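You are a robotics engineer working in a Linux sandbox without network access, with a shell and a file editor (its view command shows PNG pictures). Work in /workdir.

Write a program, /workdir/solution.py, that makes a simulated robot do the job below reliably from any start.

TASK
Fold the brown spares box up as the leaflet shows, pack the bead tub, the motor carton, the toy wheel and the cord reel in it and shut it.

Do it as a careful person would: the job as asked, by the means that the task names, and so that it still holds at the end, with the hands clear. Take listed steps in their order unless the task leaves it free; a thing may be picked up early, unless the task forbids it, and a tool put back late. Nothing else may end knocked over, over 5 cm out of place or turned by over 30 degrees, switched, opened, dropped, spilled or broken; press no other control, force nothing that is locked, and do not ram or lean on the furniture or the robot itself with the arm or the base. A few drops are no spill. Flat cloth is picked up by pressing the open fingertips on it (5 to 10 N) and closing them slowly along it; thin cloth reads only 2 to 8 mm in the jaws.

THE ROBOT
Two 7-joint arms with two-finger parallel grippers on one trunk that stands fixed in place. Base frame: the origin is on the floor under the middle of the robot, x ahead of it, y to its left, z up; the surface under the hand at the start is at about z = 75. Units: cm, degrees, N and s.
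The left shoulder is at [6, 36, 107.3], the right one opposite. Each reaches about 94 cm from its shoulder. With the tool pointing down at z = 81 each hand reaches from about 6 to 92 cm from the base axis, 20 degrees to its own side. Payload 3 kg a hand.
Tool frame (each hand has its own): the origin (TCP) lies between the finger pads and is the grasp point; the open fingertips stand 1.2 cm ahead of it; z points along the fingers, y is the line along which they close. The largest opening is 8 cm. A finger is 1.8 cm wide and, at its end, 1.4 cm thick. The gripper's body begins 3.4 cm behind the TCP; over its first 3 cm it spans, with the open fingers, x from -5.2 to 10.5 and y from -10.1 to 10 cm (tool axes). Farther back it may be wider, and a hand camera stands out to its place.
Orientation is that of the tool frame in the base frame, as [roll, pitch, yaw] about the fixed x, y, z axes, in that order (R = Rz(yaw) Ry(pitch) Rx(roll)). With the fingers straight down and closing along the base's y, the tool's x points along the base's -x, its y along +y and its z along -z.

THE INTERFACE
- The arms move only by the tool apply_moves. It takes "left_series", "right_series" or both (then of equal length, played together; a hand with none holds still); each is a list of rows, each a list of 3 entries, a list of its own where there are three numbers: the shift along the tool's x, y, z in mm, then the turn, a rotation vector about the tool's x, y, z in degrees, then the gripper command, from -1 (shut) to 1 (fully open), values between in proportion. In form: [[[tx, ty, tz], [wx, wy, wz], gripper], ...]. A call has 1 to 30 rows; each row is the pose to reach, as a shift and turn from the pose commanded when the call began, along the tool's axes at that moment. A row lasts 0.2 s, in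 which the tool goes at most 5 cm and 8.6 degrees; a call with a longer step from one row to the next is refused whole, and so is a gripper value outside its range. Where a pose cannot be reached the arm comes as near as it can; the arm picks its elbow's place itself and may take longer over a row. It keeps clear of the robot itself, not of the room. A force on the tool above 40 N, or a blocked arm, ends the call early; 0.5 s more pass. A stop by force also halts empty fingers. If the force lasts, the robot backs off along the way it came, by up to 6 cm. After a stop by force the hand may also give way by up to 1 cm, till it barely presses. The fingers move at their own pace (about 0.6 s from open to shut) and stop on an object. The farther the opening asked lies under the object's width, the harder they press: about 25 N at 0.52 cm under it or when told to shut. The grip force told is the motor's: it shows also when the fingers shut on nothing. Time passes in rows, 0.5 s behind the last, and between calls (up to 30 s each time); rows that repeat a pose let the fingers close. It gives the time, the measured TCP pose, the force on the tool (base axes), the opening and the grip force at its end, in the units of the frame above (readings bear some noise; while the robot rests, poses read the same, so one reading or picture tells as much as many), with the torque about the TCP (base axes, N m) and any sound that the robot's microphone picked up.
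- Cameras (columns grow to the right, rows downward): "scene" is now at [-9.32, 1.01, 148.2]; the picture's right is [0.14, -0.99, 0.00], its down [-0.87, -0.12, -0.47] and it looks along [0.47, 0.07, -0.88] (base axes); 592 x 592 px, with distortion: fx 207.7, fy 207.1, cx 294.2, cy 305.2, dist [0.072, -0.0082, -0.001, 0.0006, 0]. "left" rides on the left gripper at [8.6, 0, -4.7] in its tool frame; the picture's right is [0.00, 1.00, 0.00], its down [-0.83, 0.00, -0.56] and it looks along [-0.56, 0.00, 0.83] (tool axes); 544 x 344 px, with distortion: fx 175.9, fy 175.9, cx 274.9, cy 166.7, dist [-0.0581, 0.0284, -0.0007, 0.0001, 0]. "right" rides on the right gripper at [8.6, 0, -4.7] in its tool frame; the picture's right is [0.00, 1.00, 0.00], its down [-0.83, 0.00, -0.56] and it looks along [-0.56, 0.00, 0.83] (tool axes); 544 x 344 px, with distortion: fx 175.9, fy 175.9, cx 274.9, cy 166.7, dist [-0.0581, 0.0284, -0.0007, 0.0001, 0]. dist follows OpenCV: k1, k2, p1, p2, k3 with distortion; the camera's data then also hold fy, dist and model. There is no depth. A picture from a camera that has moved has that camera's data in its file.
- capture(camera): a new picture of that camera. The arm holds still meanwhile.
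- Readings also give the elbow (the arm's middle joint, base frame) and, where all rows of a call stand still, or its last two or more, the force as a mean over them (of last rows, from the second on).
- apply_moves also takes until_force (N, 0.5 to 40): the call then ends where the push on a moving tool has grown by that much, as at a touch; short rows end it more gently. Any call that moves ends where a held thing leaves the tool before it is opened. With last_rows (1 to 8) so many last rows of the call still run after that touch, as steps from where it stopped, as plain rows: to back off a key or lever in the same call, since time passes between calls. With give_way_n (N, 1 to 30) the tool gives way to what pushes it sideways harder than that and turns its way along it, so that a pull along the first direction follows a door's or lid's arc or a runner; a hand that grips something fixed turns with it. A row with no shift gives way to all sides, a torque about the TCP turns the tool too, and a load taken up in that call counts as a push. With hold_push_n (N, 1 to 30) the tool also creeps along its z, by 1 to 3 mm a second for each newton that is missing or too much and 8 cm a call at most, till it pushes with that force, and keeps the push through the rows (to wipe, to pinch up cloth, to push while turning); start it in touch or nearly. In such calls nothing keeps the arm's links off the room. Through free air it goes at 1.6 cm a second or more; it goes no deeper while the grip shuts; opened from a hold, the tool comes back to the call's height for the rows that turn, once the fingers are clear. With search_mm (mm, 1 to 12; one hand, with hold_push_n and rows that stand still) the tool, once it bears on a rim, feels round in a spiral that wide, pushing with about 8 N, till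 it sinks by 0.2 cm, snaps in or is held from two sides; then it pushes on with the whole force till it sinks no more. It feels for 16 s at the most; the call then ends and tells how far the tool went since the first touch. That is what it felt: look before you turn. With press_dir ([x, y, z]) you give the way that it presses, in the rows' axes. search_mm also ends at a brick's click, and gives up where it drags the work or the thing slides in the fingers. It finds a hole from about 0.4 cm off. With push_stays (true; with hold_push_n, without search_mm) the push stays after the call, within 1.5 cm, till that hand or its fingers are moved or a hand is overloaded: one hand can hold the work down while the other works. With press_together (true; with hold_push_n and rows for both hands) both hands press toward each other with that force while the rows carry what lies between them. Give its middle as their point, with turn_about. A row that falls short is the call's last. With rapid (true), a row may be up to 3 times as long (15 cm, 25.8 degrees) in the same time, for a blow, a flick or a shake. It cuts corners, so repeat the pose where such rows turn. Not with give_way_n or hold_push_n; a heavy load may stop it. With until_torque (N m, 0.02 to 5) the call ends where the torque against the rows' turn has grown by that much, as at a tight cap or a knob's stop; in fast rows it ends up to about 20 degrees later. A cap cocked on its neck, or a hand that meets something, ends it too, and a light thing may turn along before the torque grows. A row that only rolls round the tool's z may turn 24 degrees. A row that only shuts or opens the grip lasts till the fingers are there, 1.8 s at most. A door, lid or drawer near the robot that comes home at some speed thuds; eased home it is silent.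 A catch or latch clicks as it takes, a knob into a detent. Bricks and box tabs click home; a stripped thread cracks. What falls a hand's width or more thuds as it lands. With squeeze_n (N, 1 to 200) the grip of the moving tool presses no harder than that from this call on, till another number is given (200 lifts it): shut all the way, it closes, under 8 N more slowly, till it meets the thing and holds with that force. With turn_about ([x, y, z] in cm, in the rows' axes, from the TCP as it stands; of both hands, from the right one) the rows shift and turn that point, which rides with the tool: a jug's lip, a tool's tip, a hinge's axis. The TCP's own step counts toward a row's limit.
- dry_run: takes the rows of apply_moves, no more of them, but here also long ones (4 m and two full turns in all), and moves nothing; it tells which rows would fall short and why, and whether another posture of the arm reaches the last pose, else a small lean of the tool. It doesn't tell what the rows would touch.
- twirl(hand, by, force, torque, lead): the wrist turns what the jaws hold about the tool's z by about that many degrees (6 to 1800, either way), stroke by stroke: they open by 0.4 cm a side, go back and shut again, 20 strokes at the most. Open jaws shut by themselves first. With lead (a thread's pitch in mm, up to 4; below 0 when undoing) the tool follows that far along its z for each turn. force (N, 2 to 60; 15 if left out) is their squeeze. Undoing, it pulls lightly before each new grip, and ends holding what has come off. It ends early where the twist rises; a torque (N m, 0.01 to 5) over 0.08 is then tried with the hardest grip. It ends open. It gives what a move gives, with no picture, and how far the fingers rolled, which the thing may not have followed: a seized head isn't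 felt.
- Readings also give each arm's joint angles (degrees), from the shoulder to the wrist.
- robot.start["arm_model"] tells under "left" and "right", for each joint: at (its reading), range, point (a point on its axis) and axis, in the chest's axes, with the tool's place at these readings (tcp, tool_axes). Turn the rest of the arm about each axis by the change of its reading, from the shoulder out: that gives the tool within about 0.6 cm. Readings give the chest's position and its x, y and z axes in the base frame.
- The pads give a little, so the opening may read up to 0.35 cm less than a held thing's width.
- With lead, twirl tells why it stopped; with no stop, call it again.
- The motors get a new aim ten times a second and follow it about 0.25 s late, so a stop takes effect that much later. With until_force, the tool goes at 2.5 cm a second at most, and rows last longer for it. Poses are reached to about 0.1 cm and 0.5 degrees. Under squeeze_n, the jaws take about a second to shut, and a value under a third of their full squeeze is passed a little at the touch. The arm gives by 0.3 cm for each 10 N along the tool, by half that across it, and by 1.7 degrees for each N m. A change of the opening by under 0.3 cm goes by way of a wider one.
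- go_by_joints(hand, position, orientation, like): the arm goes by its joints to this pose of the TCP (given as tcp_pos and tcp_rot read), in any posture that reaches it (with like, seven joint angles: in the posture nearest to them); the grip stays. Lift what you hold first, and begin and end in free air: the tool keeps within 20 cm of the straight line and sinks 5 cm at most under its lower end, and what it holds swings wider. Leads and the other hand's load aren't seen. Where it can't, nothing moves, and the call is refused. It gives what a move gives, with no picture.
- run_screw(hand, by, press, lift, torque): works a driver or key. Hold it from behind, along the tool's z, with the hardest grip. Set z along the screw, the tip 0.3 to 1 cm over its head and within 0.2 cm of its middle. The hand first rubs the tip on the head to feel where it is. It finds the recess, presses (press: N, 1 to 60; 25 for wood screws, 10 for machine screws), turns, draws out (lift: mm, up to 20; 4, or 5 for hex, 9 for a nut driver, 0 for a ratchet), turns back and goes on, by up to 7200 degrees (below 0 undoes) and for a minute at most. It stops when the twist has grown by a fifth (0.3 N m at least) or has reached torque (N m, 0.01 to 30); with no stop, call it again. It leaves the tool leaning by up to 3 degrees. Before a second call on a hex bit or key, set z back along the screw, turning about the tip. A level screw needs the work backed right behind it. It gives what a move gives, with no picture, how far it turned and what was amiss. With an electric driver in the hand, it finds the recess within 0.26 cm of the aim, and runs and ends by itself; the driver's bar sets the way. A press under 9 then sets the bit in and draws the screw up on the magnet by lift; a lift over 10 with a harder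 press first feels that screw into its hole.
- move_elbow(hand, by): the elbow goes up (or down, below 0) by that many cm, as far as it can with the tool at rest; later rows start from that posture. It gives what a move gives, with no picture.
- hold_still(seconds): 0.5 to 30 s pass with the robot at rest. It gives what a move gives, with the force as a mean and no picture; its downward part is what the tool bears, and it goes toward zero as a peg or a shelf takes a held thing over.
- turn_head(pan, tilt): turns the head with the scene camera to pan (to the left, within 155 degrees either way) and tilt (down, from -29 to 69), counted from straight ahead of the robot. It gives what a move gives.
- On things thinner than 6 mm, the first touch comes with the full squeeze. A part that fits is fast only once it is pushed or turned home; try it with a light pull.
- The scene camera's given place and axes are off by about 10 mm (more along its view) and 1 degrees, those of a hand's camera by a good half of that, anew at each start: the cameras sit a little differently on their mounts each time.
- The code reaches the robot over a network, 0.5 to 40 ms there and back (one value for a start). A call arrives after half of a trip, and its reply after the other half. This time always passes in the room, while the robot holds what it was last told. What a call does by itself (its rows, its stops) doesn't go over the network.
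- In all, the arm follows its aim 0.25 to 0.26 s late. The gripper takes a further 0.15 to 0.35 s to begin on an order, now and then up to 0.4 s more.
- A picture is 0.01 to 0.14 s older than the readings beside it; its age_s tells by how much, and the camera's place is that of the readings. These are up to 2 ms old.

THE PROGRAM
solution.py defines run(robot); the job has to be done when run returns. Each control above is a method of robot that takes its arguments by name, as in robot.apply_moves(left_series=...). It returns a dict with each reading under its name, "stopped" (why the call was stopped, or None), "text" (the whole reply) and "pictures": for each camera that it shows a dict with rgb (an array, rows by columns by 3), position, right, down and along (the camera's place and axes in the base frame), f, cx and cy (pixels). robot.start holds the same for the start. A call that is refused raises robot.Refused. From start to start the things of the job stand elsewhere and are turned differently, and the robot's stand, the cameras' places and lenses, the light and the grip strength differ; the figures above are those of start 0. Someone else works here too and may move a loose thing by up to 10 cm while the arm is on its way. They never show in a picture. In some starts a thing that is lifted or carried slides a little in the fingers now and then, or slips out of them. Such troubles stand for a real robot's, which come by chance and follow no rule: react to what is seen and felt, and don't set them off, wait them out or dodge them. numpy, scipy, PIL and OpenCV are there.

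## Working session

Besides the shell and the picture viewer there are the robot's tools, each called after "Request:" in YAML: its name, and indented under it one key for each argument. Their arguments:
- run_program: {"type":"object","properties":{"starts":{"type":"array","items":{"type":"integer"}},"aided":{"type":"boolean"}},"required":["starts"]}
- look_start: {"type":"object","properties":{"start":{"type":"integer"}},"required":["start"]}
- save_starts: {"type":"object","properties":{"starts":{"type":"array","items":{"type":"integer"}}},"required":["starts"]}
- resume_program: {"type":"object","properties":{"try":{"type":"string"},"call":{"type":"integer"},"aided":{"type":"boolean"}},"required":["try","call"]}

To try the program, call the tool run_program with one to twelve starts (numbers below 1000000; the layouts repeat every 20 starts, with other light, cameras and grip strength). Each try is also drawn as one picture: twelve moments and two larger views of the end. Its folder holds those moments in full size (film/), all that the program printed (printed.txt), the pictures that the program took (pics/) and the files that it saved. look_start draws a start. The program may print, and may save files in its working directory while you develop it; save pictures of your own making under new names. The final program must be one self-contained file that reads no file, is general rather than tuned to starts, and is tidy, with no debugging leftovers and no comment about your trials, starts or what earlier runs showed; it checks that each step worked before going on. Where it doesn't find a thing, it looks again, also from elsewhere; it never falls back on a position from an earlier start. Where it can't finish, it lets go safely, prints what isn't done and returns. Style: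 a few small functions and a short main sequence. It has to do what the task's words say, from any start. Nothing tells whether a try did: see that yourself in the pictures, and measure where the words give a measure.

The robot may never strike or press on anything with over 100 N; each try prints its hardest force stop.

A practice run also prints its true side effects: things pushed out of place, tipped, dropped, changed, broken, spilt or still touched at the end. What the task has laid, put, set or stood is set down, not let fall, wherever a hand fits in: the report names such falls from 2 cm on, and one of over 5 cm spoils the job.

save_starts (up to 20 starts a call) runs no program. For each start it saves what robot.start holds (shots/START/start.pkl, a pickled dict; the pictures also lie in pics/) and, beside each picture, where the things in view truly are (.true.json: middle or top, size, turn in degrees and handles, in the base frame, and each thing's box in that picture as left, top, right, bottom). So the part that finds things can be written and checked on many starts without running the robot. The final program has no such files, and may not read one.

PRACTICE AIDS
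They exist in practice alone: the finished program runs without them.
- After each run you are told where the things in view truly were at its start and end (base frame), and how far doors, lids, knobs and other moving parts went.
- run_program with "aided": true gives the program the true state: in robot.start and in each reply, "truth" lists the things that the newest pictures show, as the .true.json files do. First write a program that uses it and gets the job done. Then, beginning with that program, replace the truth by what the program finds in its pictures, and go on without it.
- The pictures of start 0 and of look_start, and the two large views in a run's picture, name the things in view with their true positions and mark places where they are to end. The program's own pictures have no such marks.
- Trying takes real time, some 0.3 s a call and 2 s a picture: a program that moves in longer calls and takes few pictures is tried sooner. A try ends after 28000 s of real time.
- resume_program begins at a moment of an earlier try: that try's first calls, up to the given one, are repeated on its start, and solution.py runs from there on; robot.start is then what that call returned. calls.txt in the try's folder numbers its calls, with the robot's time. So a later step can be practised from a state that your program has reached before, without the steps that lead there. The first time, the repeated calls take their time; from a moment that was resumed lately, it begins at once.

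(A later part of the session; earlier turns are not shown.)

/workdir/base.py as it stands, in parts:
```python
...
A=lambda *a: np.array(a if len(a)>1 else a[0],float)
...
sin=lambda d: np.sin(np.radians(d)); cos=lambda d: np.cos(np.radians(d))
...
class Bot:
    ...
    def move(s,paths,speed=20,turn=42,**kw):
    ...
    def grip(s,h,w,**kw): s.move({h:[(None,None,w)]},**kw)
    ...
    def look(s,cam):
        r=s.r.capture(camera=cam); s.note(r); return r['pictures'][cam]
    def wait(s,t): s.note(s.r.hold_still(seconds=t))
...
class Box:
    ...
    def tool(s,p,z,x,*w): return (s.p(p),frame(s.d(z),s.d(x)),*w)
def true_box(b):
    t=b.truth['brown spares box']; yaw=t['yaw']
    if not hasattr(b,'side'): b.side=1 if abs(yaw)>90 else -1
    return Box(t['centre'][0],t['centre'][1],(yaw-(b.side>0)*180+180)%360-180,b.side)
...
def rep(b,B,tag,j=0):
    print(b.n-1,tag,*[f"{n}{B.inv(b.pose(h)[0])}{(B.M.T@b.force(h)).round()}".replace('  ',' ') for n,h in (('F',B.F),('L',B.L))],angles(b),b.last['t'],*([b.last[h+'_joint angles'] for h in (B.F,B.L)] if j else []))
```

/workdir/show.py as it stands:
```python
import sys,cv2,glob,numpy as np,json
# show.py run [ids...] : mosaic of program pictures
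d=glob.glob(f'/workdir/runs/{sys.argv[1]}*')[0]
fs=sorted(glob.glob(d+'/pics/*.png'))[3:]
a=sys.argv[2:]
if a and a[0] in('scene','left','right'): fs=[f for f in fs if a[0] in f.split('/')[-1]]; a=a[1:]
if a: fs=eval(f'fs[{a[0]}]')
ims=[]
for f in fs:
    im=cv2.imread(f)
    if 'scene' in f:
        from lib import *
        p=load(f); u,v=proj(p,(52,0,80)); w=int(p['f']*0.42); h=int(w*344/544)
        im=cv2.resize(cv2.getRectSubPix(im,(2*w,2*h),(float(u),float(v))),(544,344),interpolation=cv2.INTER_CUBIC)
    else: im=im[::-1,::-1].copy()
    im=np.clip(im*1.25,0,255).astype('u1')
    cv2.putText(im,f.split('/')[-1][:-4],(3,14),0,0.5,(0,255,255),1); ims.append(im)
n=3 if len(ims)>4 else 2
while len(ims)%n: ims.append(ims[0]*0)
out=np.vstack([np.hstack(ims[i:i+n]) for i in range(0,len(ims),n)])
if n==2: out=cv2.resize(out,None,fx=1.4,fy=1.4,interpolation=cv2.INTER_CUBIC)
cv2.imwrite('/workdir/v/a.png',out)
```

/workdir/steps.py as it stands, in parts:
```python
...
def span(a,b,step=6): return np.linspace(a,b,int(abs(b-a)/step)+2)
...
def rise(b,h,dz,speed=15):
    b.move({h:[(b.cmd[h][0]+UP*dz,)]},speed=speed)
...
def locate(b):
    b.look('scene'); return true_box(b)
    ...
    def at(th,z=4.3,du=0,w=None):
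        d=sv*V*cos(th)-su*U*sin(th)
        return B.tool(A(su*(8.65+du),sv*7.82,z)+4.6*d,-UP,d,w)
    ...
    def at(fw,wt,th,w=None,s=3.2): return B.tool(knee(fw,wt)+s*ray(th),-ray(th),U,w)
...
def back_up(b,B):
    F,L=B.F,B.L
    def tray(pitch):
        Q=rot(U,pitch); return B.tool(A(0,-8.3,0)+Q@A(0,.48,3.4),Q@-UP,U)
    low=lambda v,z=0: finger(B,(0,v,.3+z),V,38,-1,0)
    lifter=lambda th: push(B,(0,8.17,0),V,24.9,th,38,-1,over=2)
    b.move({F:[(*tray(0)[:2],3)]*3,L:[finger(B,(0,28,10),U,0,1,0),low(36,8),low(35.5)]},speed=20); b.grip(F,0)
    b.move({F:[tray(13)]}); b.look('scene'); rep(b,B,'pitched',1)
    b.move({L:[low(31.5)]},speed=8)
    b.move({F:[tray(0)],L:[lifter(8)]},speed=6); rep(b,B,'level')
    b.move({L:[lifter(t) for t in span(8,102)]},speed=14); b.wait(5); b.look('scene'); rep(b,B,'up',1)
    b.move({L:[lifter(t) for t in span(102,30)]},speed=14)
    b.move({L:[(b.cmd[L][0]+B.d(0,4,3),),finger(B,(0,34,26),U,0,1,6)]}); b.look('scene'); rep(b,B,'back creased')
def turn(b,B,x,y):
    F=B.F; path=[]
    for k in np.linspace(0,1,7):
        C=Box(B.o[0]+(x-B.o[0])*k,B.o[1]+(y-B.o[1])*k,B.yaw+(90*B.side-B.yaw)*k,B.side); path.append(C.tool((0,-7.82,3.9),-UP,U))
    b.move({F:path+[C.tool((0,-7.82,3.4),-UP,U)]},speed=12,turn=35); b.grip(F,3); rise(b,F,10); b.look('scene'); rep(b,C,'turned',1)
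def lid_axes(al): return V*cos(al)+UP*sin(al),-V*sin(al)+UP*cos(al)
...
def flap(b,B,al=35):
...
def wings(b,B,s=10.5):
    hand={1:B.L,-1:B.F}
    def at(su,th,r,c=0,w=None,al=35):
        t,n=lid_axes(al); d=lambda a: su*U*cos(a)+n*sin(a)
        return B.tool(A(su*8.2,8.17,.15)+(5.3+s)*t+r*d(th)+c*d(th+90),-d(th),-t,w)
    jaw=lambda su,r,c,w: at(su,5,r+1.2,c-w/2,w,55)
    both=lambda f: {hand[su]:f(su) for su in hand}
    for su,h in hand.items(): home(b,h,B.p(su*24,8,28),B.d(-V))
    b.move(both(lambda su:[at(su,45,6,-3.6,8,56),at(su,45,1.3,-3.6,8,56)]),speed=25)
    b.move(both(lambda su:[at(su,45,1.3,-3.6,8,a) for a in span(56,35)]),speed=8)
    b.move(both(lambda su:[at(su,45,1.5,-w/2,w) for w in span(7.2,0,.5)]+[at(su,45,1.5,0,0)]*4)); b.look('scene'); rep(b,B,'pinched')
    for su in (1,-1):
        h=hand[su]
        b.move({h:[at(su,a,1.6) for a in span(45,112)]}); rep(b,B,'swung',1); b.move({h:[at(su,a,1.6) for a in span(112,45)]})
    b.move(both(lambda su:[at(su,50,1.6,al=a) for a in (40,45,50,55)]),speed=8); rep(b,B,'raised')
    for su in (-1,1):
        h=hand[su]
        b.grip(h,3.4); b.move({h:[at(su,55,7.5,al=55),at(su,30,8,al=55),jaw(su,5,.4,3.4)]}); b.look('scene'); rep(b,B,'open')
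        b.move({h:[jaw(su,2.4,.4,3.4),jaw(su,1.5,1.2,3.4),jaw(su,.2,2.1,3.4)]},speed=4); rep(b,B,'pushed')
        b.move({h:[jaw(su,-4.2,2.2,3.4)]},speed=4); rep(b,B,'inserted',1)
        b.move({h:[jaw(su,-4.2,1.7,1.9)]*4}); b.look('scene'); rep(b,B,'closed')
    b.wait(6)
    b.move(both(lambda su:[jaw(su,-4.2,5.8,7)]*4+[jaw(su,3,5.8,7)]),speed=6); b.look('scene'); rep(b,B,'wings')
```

Request:
resume_program:
  try: "049_start19"
  call: 180
  aided: true

```text
start 19: the program ran to its end; ended at 386 s after 12 calls; force stops 0; side effects: spares lid is still touched; spares right dust is still touched; spares left dust is still touched; picture: runs/050_start19/film.png
truly, at the start (base frame, cm): brown spares box middle [43.0, 5.1, 75.1], turned 178.0 degrees; bead tub middle [36.4, 36.9, 76.3], turned -175.0 degrees; brown spares box inside top [43.0, 4.9, 75.3], turned 178.0 degrees; motor carton middle [49.3, 29.8, 76.3], turned 25.0 degrees; toy wheel middle [61.5, -30.0, 76.0], turned -68.0 degrees; cord reel middle [35.8, -35.2, 76.3], turned -31.0 degrees; brown spares box left lid wing middle [52.6, -16.7, 75.1], turned to 0.0 degrees (shut 90.0, open 0.0); brown spares box lid flap middle [42.1, -25.9, 75.1], turned to 0.0 degrees (shut 90.0, open 0.0); leaflet middle [73.6, 10.3, 88.3], turned -100.0 degrees; brown spares box left front ear middle [54.5, 15.5, 75.1], turned to -0.0 degrees (shut 90.0, open 0.0); brown spares box lid middle [42.4, -16.1, 75.1], turned to 0.0 degrees (shut 90.0, open 0.0); brown spares box inner wall middle [43.4, 21.8, 75.1], turned to -0.0 degrees (shut 90.0, open 0.0); brown spares box left back ear middle [54.0, -6.0, 75.1], turned to 0.0 degrees (shut 90.0, open 0.0); brown spares box wall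 top middle [43.3, 18.9, 75.1], turned to -0.0 degrees (shut 90.0, open 0.0); brown spares box front wall middle [43.3, 15.9, 75.1], turned to -0.0 degrees (shut 90.0, open 0.0); brown spares box back wall middle [42.7, -5.8, 75.1], turned to -0.0 degrees (shut 90.0, open 0.0)
truly, at the end (base frame, cm): brown spares box middle [34.7, 0.4, 75.4], turned -91.0 degrees; bead tub middle [36.4, 36.9, 76.3], turned -175.0 degrees; brown spares box inside top [34.9, 0.4, 75.5], turned -91.0 degrees; motor carton middle [49.3, 29.8, 76.3], turned 25.0 degrees; cord reel middle [35.8, -35.2, 76.3], turned -31.0 degrees; brown spares box right lid wing middle [50.1, -9.1, 86.7], turned to 49.3 degrees (shut 90.0, open 0.0); brown spares box left lid wing middle [50.5, 7.0, 86.1], turned to 140.0 degrees (shut 90.0, open 0.0); brown spares box lid middle [51.3, 0.3, 85.2], turned to 7.0 degrees (shut 90.0, open 0.0); brown spares box lid flap middle [55.3, 0.5, 93.4], turned to 54.7 degrees (shut 90.0, open 0.0); brown spares box left back ear middle [42.7, 6.1, 77.9], turned to 88.1 degrees (shut 90.0, open 0.0); brown spares box right back ear middle [42.6, -5.5, 78.2], turned to 88.0 degrees (shut 90.0, open 0.0); brown spares box back wall middle [44.8, 0.2, 77.3], turned to 45.5 degrees (shut 90.0, open 0.0); brown spares box right side middle [34.6, -8.3, 78.2], turned to 88.8 degrees (shut 90.0, open 0.0); brown spares box left side middle [34.9, 9.1, 77.8], turned to 88.8 degrees (shut 90.0, open 0.0); leaflet middle [73.6, 10.3, 88.3], turned -100.0 degrees; brown spares box wall top middle [26.9, 0.6, 80.7], turned to 77.3 degrees (shut 90.0, open 0.0)
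truly, parts that move: brown spares box left lid wing turns from 90 (shut) to 0 (open) degrees: 0 at the start, 0 to 140.1 on the way, 140 at the end; brown spares box lid flap turns from 90 (shut) to 0 (open) degrees: 0 at the start, 0 to 109 on the way, 54.7 at the end; brown spares box left front ear turns from 90 (shut) to 0 (open) degrees: -0 at the start, -0 to -0 on the way, -0 at the end; brown spares box lid turns from 90 (shut) to 0 (open) degrees: 0 at the start, -1.2 to 14.1 on the way, 7 at the end; brown spares box inner wall turns from 90 (shut) to 0 (open) degrees: -0 at the start, -0 to 101.9 on the way, 101.7 at the end; brown spares box left back ear turns from 90 (shut) to 0 (open) degrees: 0 at the start, 0 to 88.7 on the way, 88.1 at the end; brown spares box wall top turns from 90 (shut) to 0 (open) degrees: -0 at the start, -0 to 80.9 on the way, 77.3 at the end; brown spares box front wall turns from 90 (shut) to 0 (open) degrees: -0 at the start, -0 to 90.1 on the way, 89.6 at the end
2.4 0.4 hinge 0.43 -0.35 55.1 3.38 [-2. -0. -0.]
1.5 1.2 hinge 0.46 -0.07 74.4 3.38 [-1. -0.  0.]
0.2 2.1 hinge 0.26 0.59 91.3 3.38 [-6.  0.  1.]
-1 2.1 hinge -0.04 0.58 116.9 3.38 [-9. -1.  1.]
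-2 2.1 hinge 0.3 -0.29 136.7 3.39 [-3. -1.  0.]
-3 2.1 hinge 0.43 -1.15 140.0 3.38 [-1. -1.  2.]
```

```bash
cd /workdir; python show.py 050 left -6:
```

```text
(no output)
```

View /workdir/v/a.png

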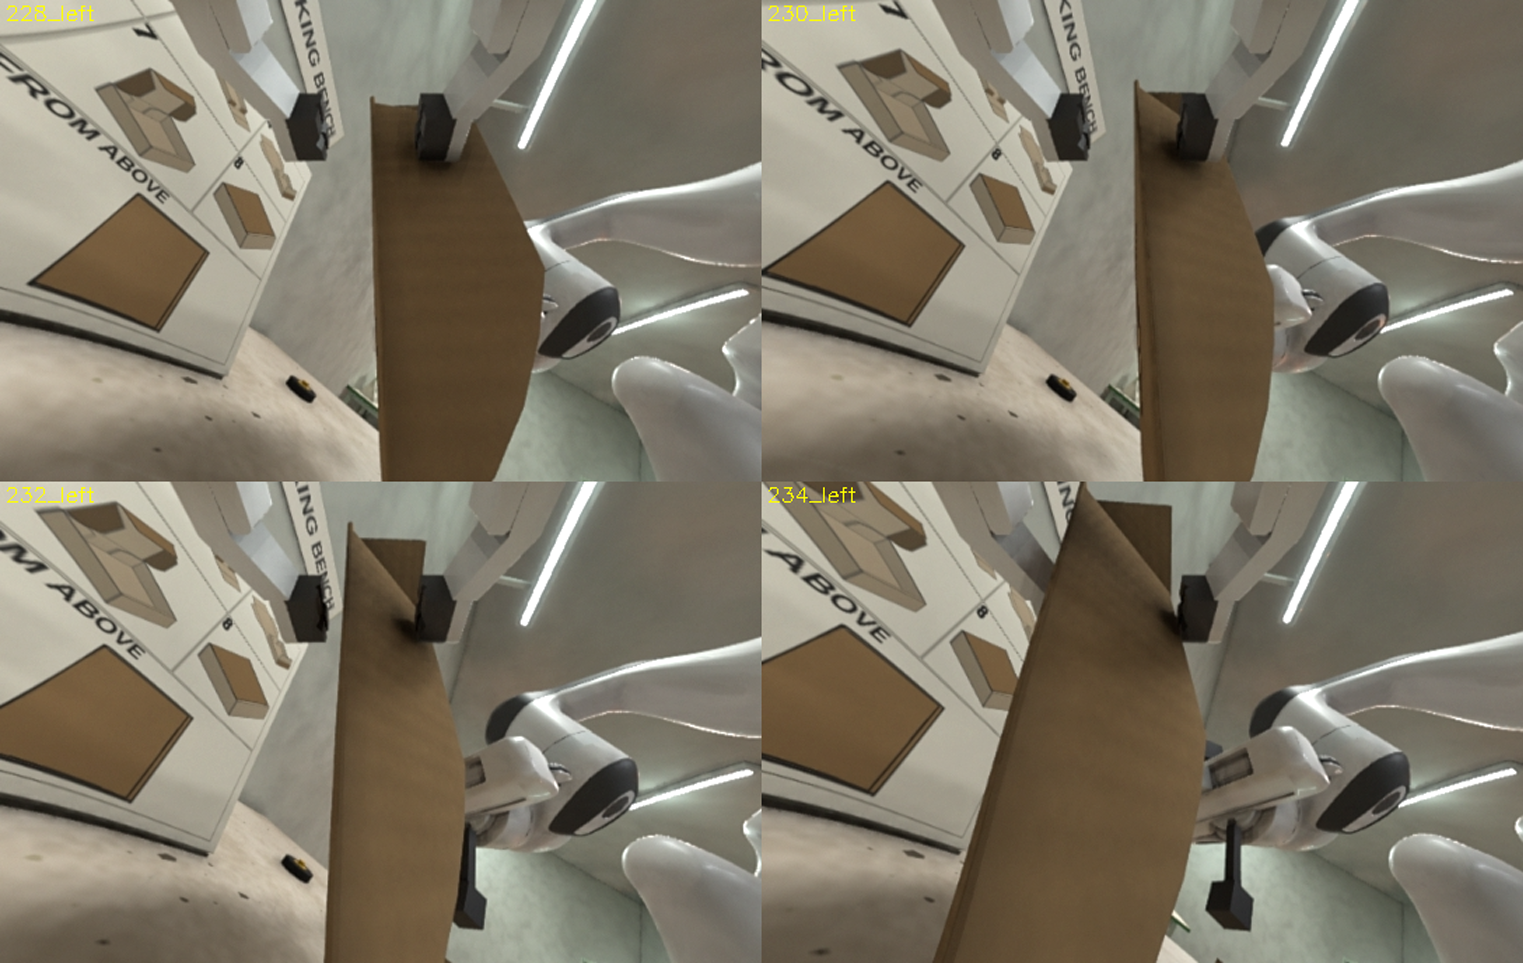

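```bash
cd /workdir; python - <<'E'
s=open('steps.py').read()
s=s[:s.index("    b.move(both(lambda su:[at(su,50,1.6,al=a)")]+'''    b.move(both(lambda su:[at(su,50,1.6,al=a) for a in (45,55,65,72,65,55,47)]),speed=10); rep(b,B,'raised')
    b.move(both(lambda su:[at(su,50,1.6,0,3.4,47)]*4+[at(su,50,7.5,al=47)]),speed=10); b.look('scene'); rep(b,B,'open')
def overfold(b,B,s=10.5):
    hand={1:B.L,-1:B.F}
    bw=b.truth['back wall']['now']; al=bw+b.truth['lid']['now']*s/(s+5.3); t,n=lid_axes(al); print('al',al)
    def jaw(su,r,c,w,th=5):
        d=lambda a: su*U*cos(a)+n*sin(a)
        return B.tool(A(su*8.2,8.17,.15)+(5.3+s)*t+(r+1.2)*d(th)+(c-w/2)*d(th+90),-d(th),-t,w)
    both=lambda f: {hand[su]:f(su) for su in hand}
    b.move(both(lambda su:[jaw(su,7,1.5,3.6,30),jaw(su,5,.5,3.6)]))
    b.move(both(lambda su:[jaw(su,2.4,.5,3.6),jaw(su,1.5,1.4,3.6),jaw(su,.2,2.3,3.6)]),speed=3); rep(b,B,'pushed')
    b.move(both(lambda su:[jaw(su,-1,2.4,3.6),jaw(su,-2.5,2,3.2)]),speed=3); b.look(B.F); rep(b,B,'inserted',1)
    b.move(both(lambda su:[jaw(su,-2.5,1.1,1.3)]*4)); b.look('scene'); rep(b,B,'closed'); print(b.last['left_width'],b.last['right_width'])
    b.wait(6)
    b.move(both(lambda su:[jaw(su,-2.5,2,3.2)]*3+[jaw(su,0,2.6,3.6),jaw(su,5,2.6,3.6)]),speed=4); b.look('scene'); rep(b,B,'wings')
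'''
s=s.replace("span(8,102)","span(8,108)").replace("span(102,30)","span(108,35)")
open('steps.py','w').write(s)
E
cat > m.py <<'E'
def main(robot):
    b=Bot(robot); b.allow=1; B=locate(b); F,L=B.F,B.L
    b.grip(F,3,squeeze_n=200); rise(b,L,4)
    back_up(b,B); B=true_box(b)
    flap(b,B)
    turn(b,B,35,0); B=true_box(b)
    wings(b,B); B=true_box(b)
    overfold(b,B)
E
cat base.py steps.py m.py > solution.py
```

```text
(no output)
```

Request:
resume_program:
  try: "045_start19"
  call: 133
  aided: true

```text
start 19: the program ran to its end; ended at 405 s after 56 calls; force stops 0; side effects: spares lid is still touched; spares left dust is still touched; picture: runs/051_start19/film.png
truly, at the start (base frame, cm): brown spares box middle [43.0, 5.1, 75.1], turned 178.0 degrees; bead tub middle [36.4, 36.9, 76.3], turned -175.0 degrees; brown spares box inside top [43.0, 4.9, 75.3], turned 178.0 degrees; motor carton middle [49.3, 29.8, 76.3], turned 25.0 degrees; toy wheel middle [61.5, -30.0, 76.0], turned -68.0 degrees; cord reel middle [35.8, -35.2, 76.3], turned -31.0 degrees; brown spares box left lid wing middle [52.6, -16.7, 75.1], turned to 0.0 degrees (shut 90.0, open 0.0); brown spares box lid flap middle [42.1, -25.9, 75.1], turned to 0.0 degrees (shut 90.0, open 0.0); leaflet middle [73.6, 10.3, 88.3], turned -100.0 degrees; brown spares box left front ear middle [54.5, 15.5, 75.1], turned to -0.0 degrees (shut 90.0, open 0.0); brown spares box lid middle [42.4, -16.1, 75.1], turned to 0.0 degrees (shut 90.0, open 0.0); brown spares box inner wall middle [43.4, 21.8, 75.1], turned to -0.0 degrees (shut 90.0, open 0.0); brown spares box left back ear middle [54.0, -6.0, 75.1], turned to 0.0 degrees (shut 90.0, open 0.0);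 brown spares box wall top middle [43.3, 18.9, 75.1], turned to -0.0 degrees (shut 90.0, open 0.0); brown spares box front wall middle [43.3, 15.9, 75.1], turned to -0.0 degrees (shut 90.0, open 0.0); brown spares box back wall middle [42.7, -5.8, 75.1], turned to -0.0 degrees (shut 90.0, open 0.0)
truly, at the end (base frame, cm): brown spares box middle [34.5, 6.8, 75.1], turned -88.0 degrees; bead tub middle [36.4, 36.9, 76.3], turned -175.0 degrees; brown spares box inside top [34.6, 6.8, 75.3], turned -88.0 degrees; motor carton middle [49.3, 29.8, 76.3], turned 25.0 degrees; cord reel middle [35.8, -35.2, 76.3], turned -31.0 degrees; brown spares box left lid wing middle [50.7, 15.6, 85.5], turned to 91.6 degrees (shut 90.0, open 0.0); brown spares box lid middle [52.2, 7.5, 83.8], turned to 7.0 degrees (shut 90.0, open 0.0); brown spares box lid flap middle [57.3, 7.7, 91.4], turned to 53.1 degrees (shut 90.0, open 0.0); brown spares box right lid wing middle [51.6, -1.9, 85.3], turned to 55.2 degrees (shut 90.0, open 0.0); brown spares box left back ear middle [42.2, 12.9, 77.9], turned to 87.8 degrees (shut 90.0, open 0.0); brown spares box back wall middle [44.7, 7.2, 76.8], turned to 38.0 degrees (shut 90.0, open 0.0); brown spares box right back ear middle [42.6, 1.3, 77.9], turned to 87.5 degrees (shut 90.0, open 0.0); leaflet middle [73.6, 10.3, 88.3], turned -100.0 degrees; brown spares box left side middle [34.1, 15.5, 77.8], turned to 88.7 degrees (shut 90.0, open 0.0); brown spares box right side middle [34.8, -1.9, 77.8], turned to 88.8 degrees (shut 90.0, open 0.0); brown spares box wall top middle [26.6, 6.4, 80.5], turned to 77.5 degrees (shut 90.0, open 0.0)
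truly, parts that move: brown spares box left lid wing turns from 90 (shut) to 0 (open) degrees: 0 at the start, 0 to 170.1 on the way, 91.6 at the end; brown spares box lid flap turns from 90 (shut) to 0 (open) degrees: 0 at the start, -7.4 to 106.7 on the way, 53.1 at the end; brown spares box left front ear turns from 90 (shut) to 0 (open) degrees: -0 at the start, -0 to -0 on the way, -0 at the end; brown spares box lid turns from 90 (shut) to 0 (open) degrees: 0 at the start, -1.2 to 22.1 on the way, 7 at the end; brown spares box inner wall turns from 90 (shut) to 0 (open) degrees: -0 at the start, -0 to 101.4 on the way, 101.4 at the end; brown spares box left back ear turns from 90 (shut) to 0 (open) degrees: 0 at the start, 0 to 88.7 on the way, 87.8 at the end; brown spares box wall top turns from 90 (shut) to 0 (open) degrees: -0 at the start, -0 to 80.9 on the way, 77.5 at the end; brown spares box front wall turns from 90 (shut) to 0 (open) degrees: -0 at the start, -0 to 90.3 on the way, 89.6 at the end
RFE=90 RS=89 WT=80 box[42.8,5.2,75.1],-177,0 320.0
22 swung F[ 0.1 -7.8 3.4][0. 3. 3.] L[-0. 23.7 12.9][ 1. -1. 0.] FL=107 FW=90 IW=101 LID=8 LS=89 LW=1 RFE=90 RS=89 WT=80 box[42.8,5.1,75.2],-177,0 322.9 [55.8, 19.7, -18.3, 148.0, 26.0, 14.4, 16.5] [33.1, 18.4, 8.2, 129.9, -43.0, 78.4, 66.4]
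25 flap F[ 0.1 -7.9 3.4][-1. 1. 1.] L[ 0.1 23.3 22.7][-0. 0. -1.] FL=54 FW=90 IW=101 LBE=89 LID=8 LS=89 RBE=88 RFE=90 RS=89 WT=79 box[42.8,5.1,75.2],-177,0 327.8
31 turned F[ 0.1 -7.8 13.5][-0. 1. 0.] L[28.8 9.6 30. ][-0. -0. -1.] BW=31 FW=90 IW=101 LBE=88 LID=8 LS=89 RBE=88 RFE=90 RS=89 WT=78 box[35.1,0.0,75.1],-90,0 337.1 [154.1, 25.1, -88.8, 149.9, 43.7, 38.2, 118.8] [6.0, -26.0, 4.4, 148.3, 2.1, 57.6, 5.6]
39 pinched F[-9.5 20.5 10.1][-6. 0. 0.] L[ 9.5 20.5 10.1][ 7. -1. -2.] BW=30 FL=53 LBE=88 LID=5 LS=89 LW=42 RBE=88 RS=89 RW=45 box[34.9,-0.1,75.4],-88,2 357.1
40 swung F[-9.2 20.5 10.2][2. 1. 0.] L[ 7.5 20.2 10.5][-2. 0. 0.] BW=30 FL=53 LBE=88 LID=8 LS=89 LW=41 RBE=88 RS=89 RW=108 box[34.8,-0.4,75.9],-88,4 362.1 [8.6, 21.8, 15.9, 131.2, 124.4, 31.1, -111.4] [112.3, 72.5, -69.8, 126.6, 54.5, 30.0, 20.0]
42 swung F[-7.8 20.2 10.6][-6. -3. 4.] L[ 9.6 20.4 10.1][ 6. 3. -4.] BW=29 FL=53 LBE=88 LID=7 LS=89 LW=106 RBE=88 RS=89 RW=55 box[34.7,-0.4,75.8],-88,3 370.3 [112.2, 71.5, -69.5, 127.4, 55.4, 28.8, 19.1] [84.0, 38.2, -59.7, 136.3, 130.9, 58.1, -88.6]
44 raised F[-9.4 18.1 12.7][-3. -1. 1.] L[ 9.4 18.1 12.7][ 3. -0. -1.] BW=41 FL=53 LBE=88 LID=6 LS=89 LW=48 RBE=88 RS=89 RW=53 box[34.7,-0.3,75.3],-88,1 381.7
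46 open F[-13.1 14.7 15.7][-1. -0. -1.] L[13. 14.8 15.7][1. 1. 0.] BW=40 FL=53 LBE=88 LID=6 LS=89 LW=49 RBE=88 RS=89 RW=51 box[34.7,0.0,75.1],-89,0 384.5
al 44.45379746835443
48 pushed F[-9.7 19. 11.7][-4. -0. 1.] L[ 9.7 19. 11.7][ 4. -1. -0.] BW=41 FL=53 LBE=88 LID=6 LS=89 LW=93 RBE=88 RS=89 RW=91 box[34.5,0.1,75.3],-90,1 389.5
50 inserted F[-7. 19.2 11.5][-6. 1. 0.] L[ 7. 19.3 11.4][ 5. -1. -1.] BW=35 FL=53 LBE=88 LID=8 LS=89 LW=141 RBE=88 RS=89 RW=95 WT=78 box[34.1,2.8,75.6],-92,3 391.7 [-50.1, 64.0, 63.4, 129.1, 70.0, 35.3, -113.5] [-48.7, 64.8, 63.0, 127.5, 66.3, 36.2, -110.5]
  slip 51 stopped in row 2 (left hand): the held t
53 closed F[-7.1 19.3 11.4][-8. 1. 0.] L[ 7.2 19.2 11.4][ 8. -0. -0.] BW=38 FL=53 LBE=88 LID=6 LS=89 LW=170 RBE=88 RS=89 RW=88 WT=78 box[34.0,3.0,75.6],-92,3 395.0
1.34 1.29
56 wings F[-14.2 18.6 12.2][-0. 0. -0.] L[14.2 18.5 12.2][ 0. -0. 0.] BW=38 FL=53 LBE=88 LID=7 LS=89 LW=92 RBE=88 RS=89 RW=55 WT=78 box[34.5,6.8,75.1],-88,0 405.4
```

```bash
cd /workdir; ls; cat base.py
```

```text
base.py
core.py
e1.py
e2.py
e3.py
e4.py
e5.py
e6.py
edge0.py
edges.json
geo.py
lib.py
m.py
pics
poses.json
runs
shots
show.py
solution.py
start0
steps.py
steps_old.py
v
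import numpy as np, cv2, time
from scipy.spatial.transform import Rotation as Rot
np.set_printoptions(precision=1,suppress=True,linewidth=200)
A=lambda *a: np.array(a if len(a)>1 else a[0],float)
U,V,UP=np.eye(3)
sin=lambda d: np.sin(np.radians(d)); cos=lambda d: np.cos(np.radians(d))
def unit(v): v=np.array(v,float); return v/np.linalg.norm(v)
def rot(axis,deg): return Rot.from_rotvec(unit(axis)*np.radians(deg)).as_matrix()
def frame(z,x):
    z=unit(z); x=np.array(x,float); x=unit(x-z*(x@z)); return np.column_stack([x,np.cross(z,x),z])
class Abort(Exception): pass
def run(robot):
    try: main(robot)
    except Abort: print('aborted')
class Bot:
    def __init__(s,robot):
        s.r=robot; s.last=robot.start; s.cmd={}; s.w={}; s.n=0; s.truth={}; s.stops=0; s.allow=0
        for h in ('left','right'):
            s.sync(h); s.w[h]=min(8,s.last[h+'_width']) if s.last[h+'_gripper_force']<5 else 0
        s.note(robot.start)
    def note(s,r):
        s.last={**s.last,**r}; s.n+=1
        if 'heard:' in r.get('text',''): print('  ',s.n-1,[l for l in r['text'].split('\n') if l.startswith('heard')][0])
        for t in r.get('truth',[]) or []: s.truth[t['name'].replace('brown spares box ','')]=t
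    def pose(s,h):
        return A(s.last[h+'_tcp_pos']),Rot.from_euler('xyz',s.last[h+'_tcp_rot'],degrees=True).as_matrix()
    def force(s,h): return A(s.last[h+'_ft_force'])
    def sync(s,h):
        p,R=s.pose(h); f=R.T@s.force(h)
        if np.linalg.norm(f)>2.5: p=p-R@(f*A(.015,.015,.03))
        s.cmd[h]=(p,R)
    def move(s,paths,speed=20,turn=42,**kw):
        cur={h:(*s.cmd[h],s.w[h]) for h in paths}; seq={h:[] for h in paths}
        for i in range(len(next(iter(paths.values())))):
            nxt={};n=1
            for h,path in paths.items():
                w=list(path[i])+[None]*3
                nxt[h]=p,R,g=[c if x is None else x for x,c in zip(w,cur[h])]
                n=max(n,np.linalg.norm(p-cur[h][0])/(speed*.2),np.degrees(Rot.from_matrix(cur[h][1].T@R).magnitude())/(turn*.2))
            n=int(np.ceil(n-1e-6))
            for h in paths:
                (p0,R0,g0),(p1,R1,g1)=cur[h],nxt[h]; w=Rot.from_matrix(R0.T@R1).as_rotvec()
                for k in range(1,n+1): seq[h].append((p0+(p1-p0)*k/n,R0@Rot.from_rotvec(w*k/n).as_matrix(),g1))
            cur=nxt
        N=len(next(iter(seq.values()))); a=0
        while a<N:
            args={}
            for h in paths:
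                p0,R0=s.cmd[h]
                args[h+'_series']=[[(R0.T@(p-p0)*10).tolist(),np.degrees(Rot.from_matrix(R0.T@R).as_rotvec()).tolist(),float(g/4-1)] for p,R,g in seq[h][a:a+30]]
            r=s.r.apply_moves(**args,**kw); s.note(r)
            if 'commanded pose is now' in r['text']:
                for h in s.cmd: s.cmd[h]=s.pose(h)
            if r['stopped'] and 'left the tool' in r['stopped']:
                print('  slip',s.n-1,r['stopped'][:40])
                a+=max(1,int(r['stopped'].split('row ')[1].split()[0].strip(':,'))-2); continue
            for h in paths:
                p,R,g=seq[h][a:a+30][-1]; s.w[h]=g
                if 'commanded pose is now' in r['text']: continue
                s.cmd[h]=(p,R)
                e=np.linalg.norm(s.pose(h)[0]-p); ea=np.degrees(Rot.from_matrix(s.pose(h)[1].T@R).magnitude())
                if r['stopped'] or 'hold_push_n' in kw or 'give_way_n' in kw: s.sync(h)
                elif e>.7+.04*np.linalg.norm(s.force(h)) or ea>6:
                    print('  off by',h,round(e,2),round(ea,1),s.last[h+'_joint angles'],''); s.sync(h); print(s.dry({h:[(p,R)]})); s.stops+=1
            if s.stops>s.allow: raise Abort
            if r['stopped']:
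                if 'until_force' not in kw or 'limit' in r['stopped']:
                    print('  STOP',s.n-1,r['stopped'][:90]); s.stops+=1
                    if s.stops>s.allow: raise Abort
                return r['stopped']
            a+=30
    def grip(s,h,w,**kw): s.move({h:[(None,None,w)]},**kw)
    def press(s,h,n,rows=3):
        s.move({h:[()]*rows},hold_push_n=n,press_dir=list(s.cmd[h][1].T@-UP))
    def dry(s,paths):
        args={}
        for h,path in paths.items():
            p0,R0=s.cmd[h]
            args[h+'_series']=[[(R0.T@(w[0]-p0)*10).tolist(),np.degrees(Rot.from_matrix(R0.T@w[1]).as_rotvec()).tolist(),s.w[h]/4-1] for w in path]
        r=s.r.dry_run(**args); s.n+=1; return r['text']
    def joints(s,h,p,R,**kw):
        r=s.r.go_by_joints(hand=h,position=list(map(float,p)),orientation=Rot.from_matrix(R).as_euler('xyz',degrees=True).tolist(),**kw); s.note(r); s.cmd[h]=(A(p),R)
    def look(s,cam):
        r=s.r.capture(camera=cam); s.note(r); return r['pictures'][cam]
    def wait(s,t): s.note(s.r.hold_still(seconds=t))
SHORT={'left side':'LS','right side':'RS','left front ear':'LFE','right front ear':'RFE','left back ear':'LBE','right back ear':'RBE','front wall':'FW','wall top':'WT','inner wall':'IW','back wall':'BW','lid':'LID','left lid wing':'LW','right lid wing':'RW','lid flap':'FL'}
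def angles(b):
    out=[]
    for t in b.last.get('truth',[]) or []:
        n=t['name'].replace('brown spares box ','')
        if n in SHORT and abs(t['now'])>1: out.append(f"{SHORT[n]}={t['now']:.0f}")
        if n=='brown spares box': out.append(f"box{t['centre']},{t['yaw']:.0f},{t['tilt']}".replace(' ',''))
    return ' '.join(sorted(out))
class Box:
    """u toward the robot, v toward the lid; side=+1 with the lid on the robot's right"""
    def __init__(s,x,y,yaw,side,z=75.):
        s.o=A(x,y,z); s.yaw=yaw; s.side=side; s.M=rot(UP,yaw)@np.diag([-1.,-side,1.])
        s.F,s.L=('left','right') if side>0 else ('right','left')
    def p(s,*q): return s.o+s.M@A(*q)
    def d(s,*q): return s.M@A(*q)
    def inv(s,p): return s.M.T@(A(p)-s.o)
    def tool(s,p,z,x,*w): return (s.p(p),frame(s.d(z),s.d(x)),*w)
def true_box(b):
    t=b.truth['brown spares box']; yaw=t['yaw']
    if not hasattr(b,'side'): b.side=1 if abs(yaw)>90 else -1
    return Box(t['centre'][0],t['centre'][1],(yaw-(b.side>0)*180+180)%360-180,b.side)
def axes(cam,lean=0,out=None,roll=0):
    """finger direction z, camera direction x, and e from the inner to the outer finger"""
    out=np.cross(UP,cam) if out is None else out
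    z=out*sin(roll)-UP*cos(roll)
    return z*cos(lean)-cam*sin(lean),cam*cos(lean)+z*sin(lean),out*cos(roll)+UP*sin(roll)
def tip(B,p,cam,lean=0,out=None,roll=0,w=None,off=0):
    """pose whose lowest fingertip edge, shifted by off along e, is at p"""
    z,x,e=axes(cam,lean,out,roll)
    return B.tool(A(p)-1.2*z-.9*np.sign(lean)*x-off*e,z,x,w)
def rep(b,B,tag,j=0):
    print(b.n-1,tag,*[f"{n}{B.inv(b.pose(h)[0])}{(B.M.T@b.force(h)).round()}".replace('  ',' ') for n,h in (('F',B.F),('L',B.L))],angles(b),b.last['t'],*([b.last[h+'_joint angles'] for h in (B.F,B.L)] if j else []))
```

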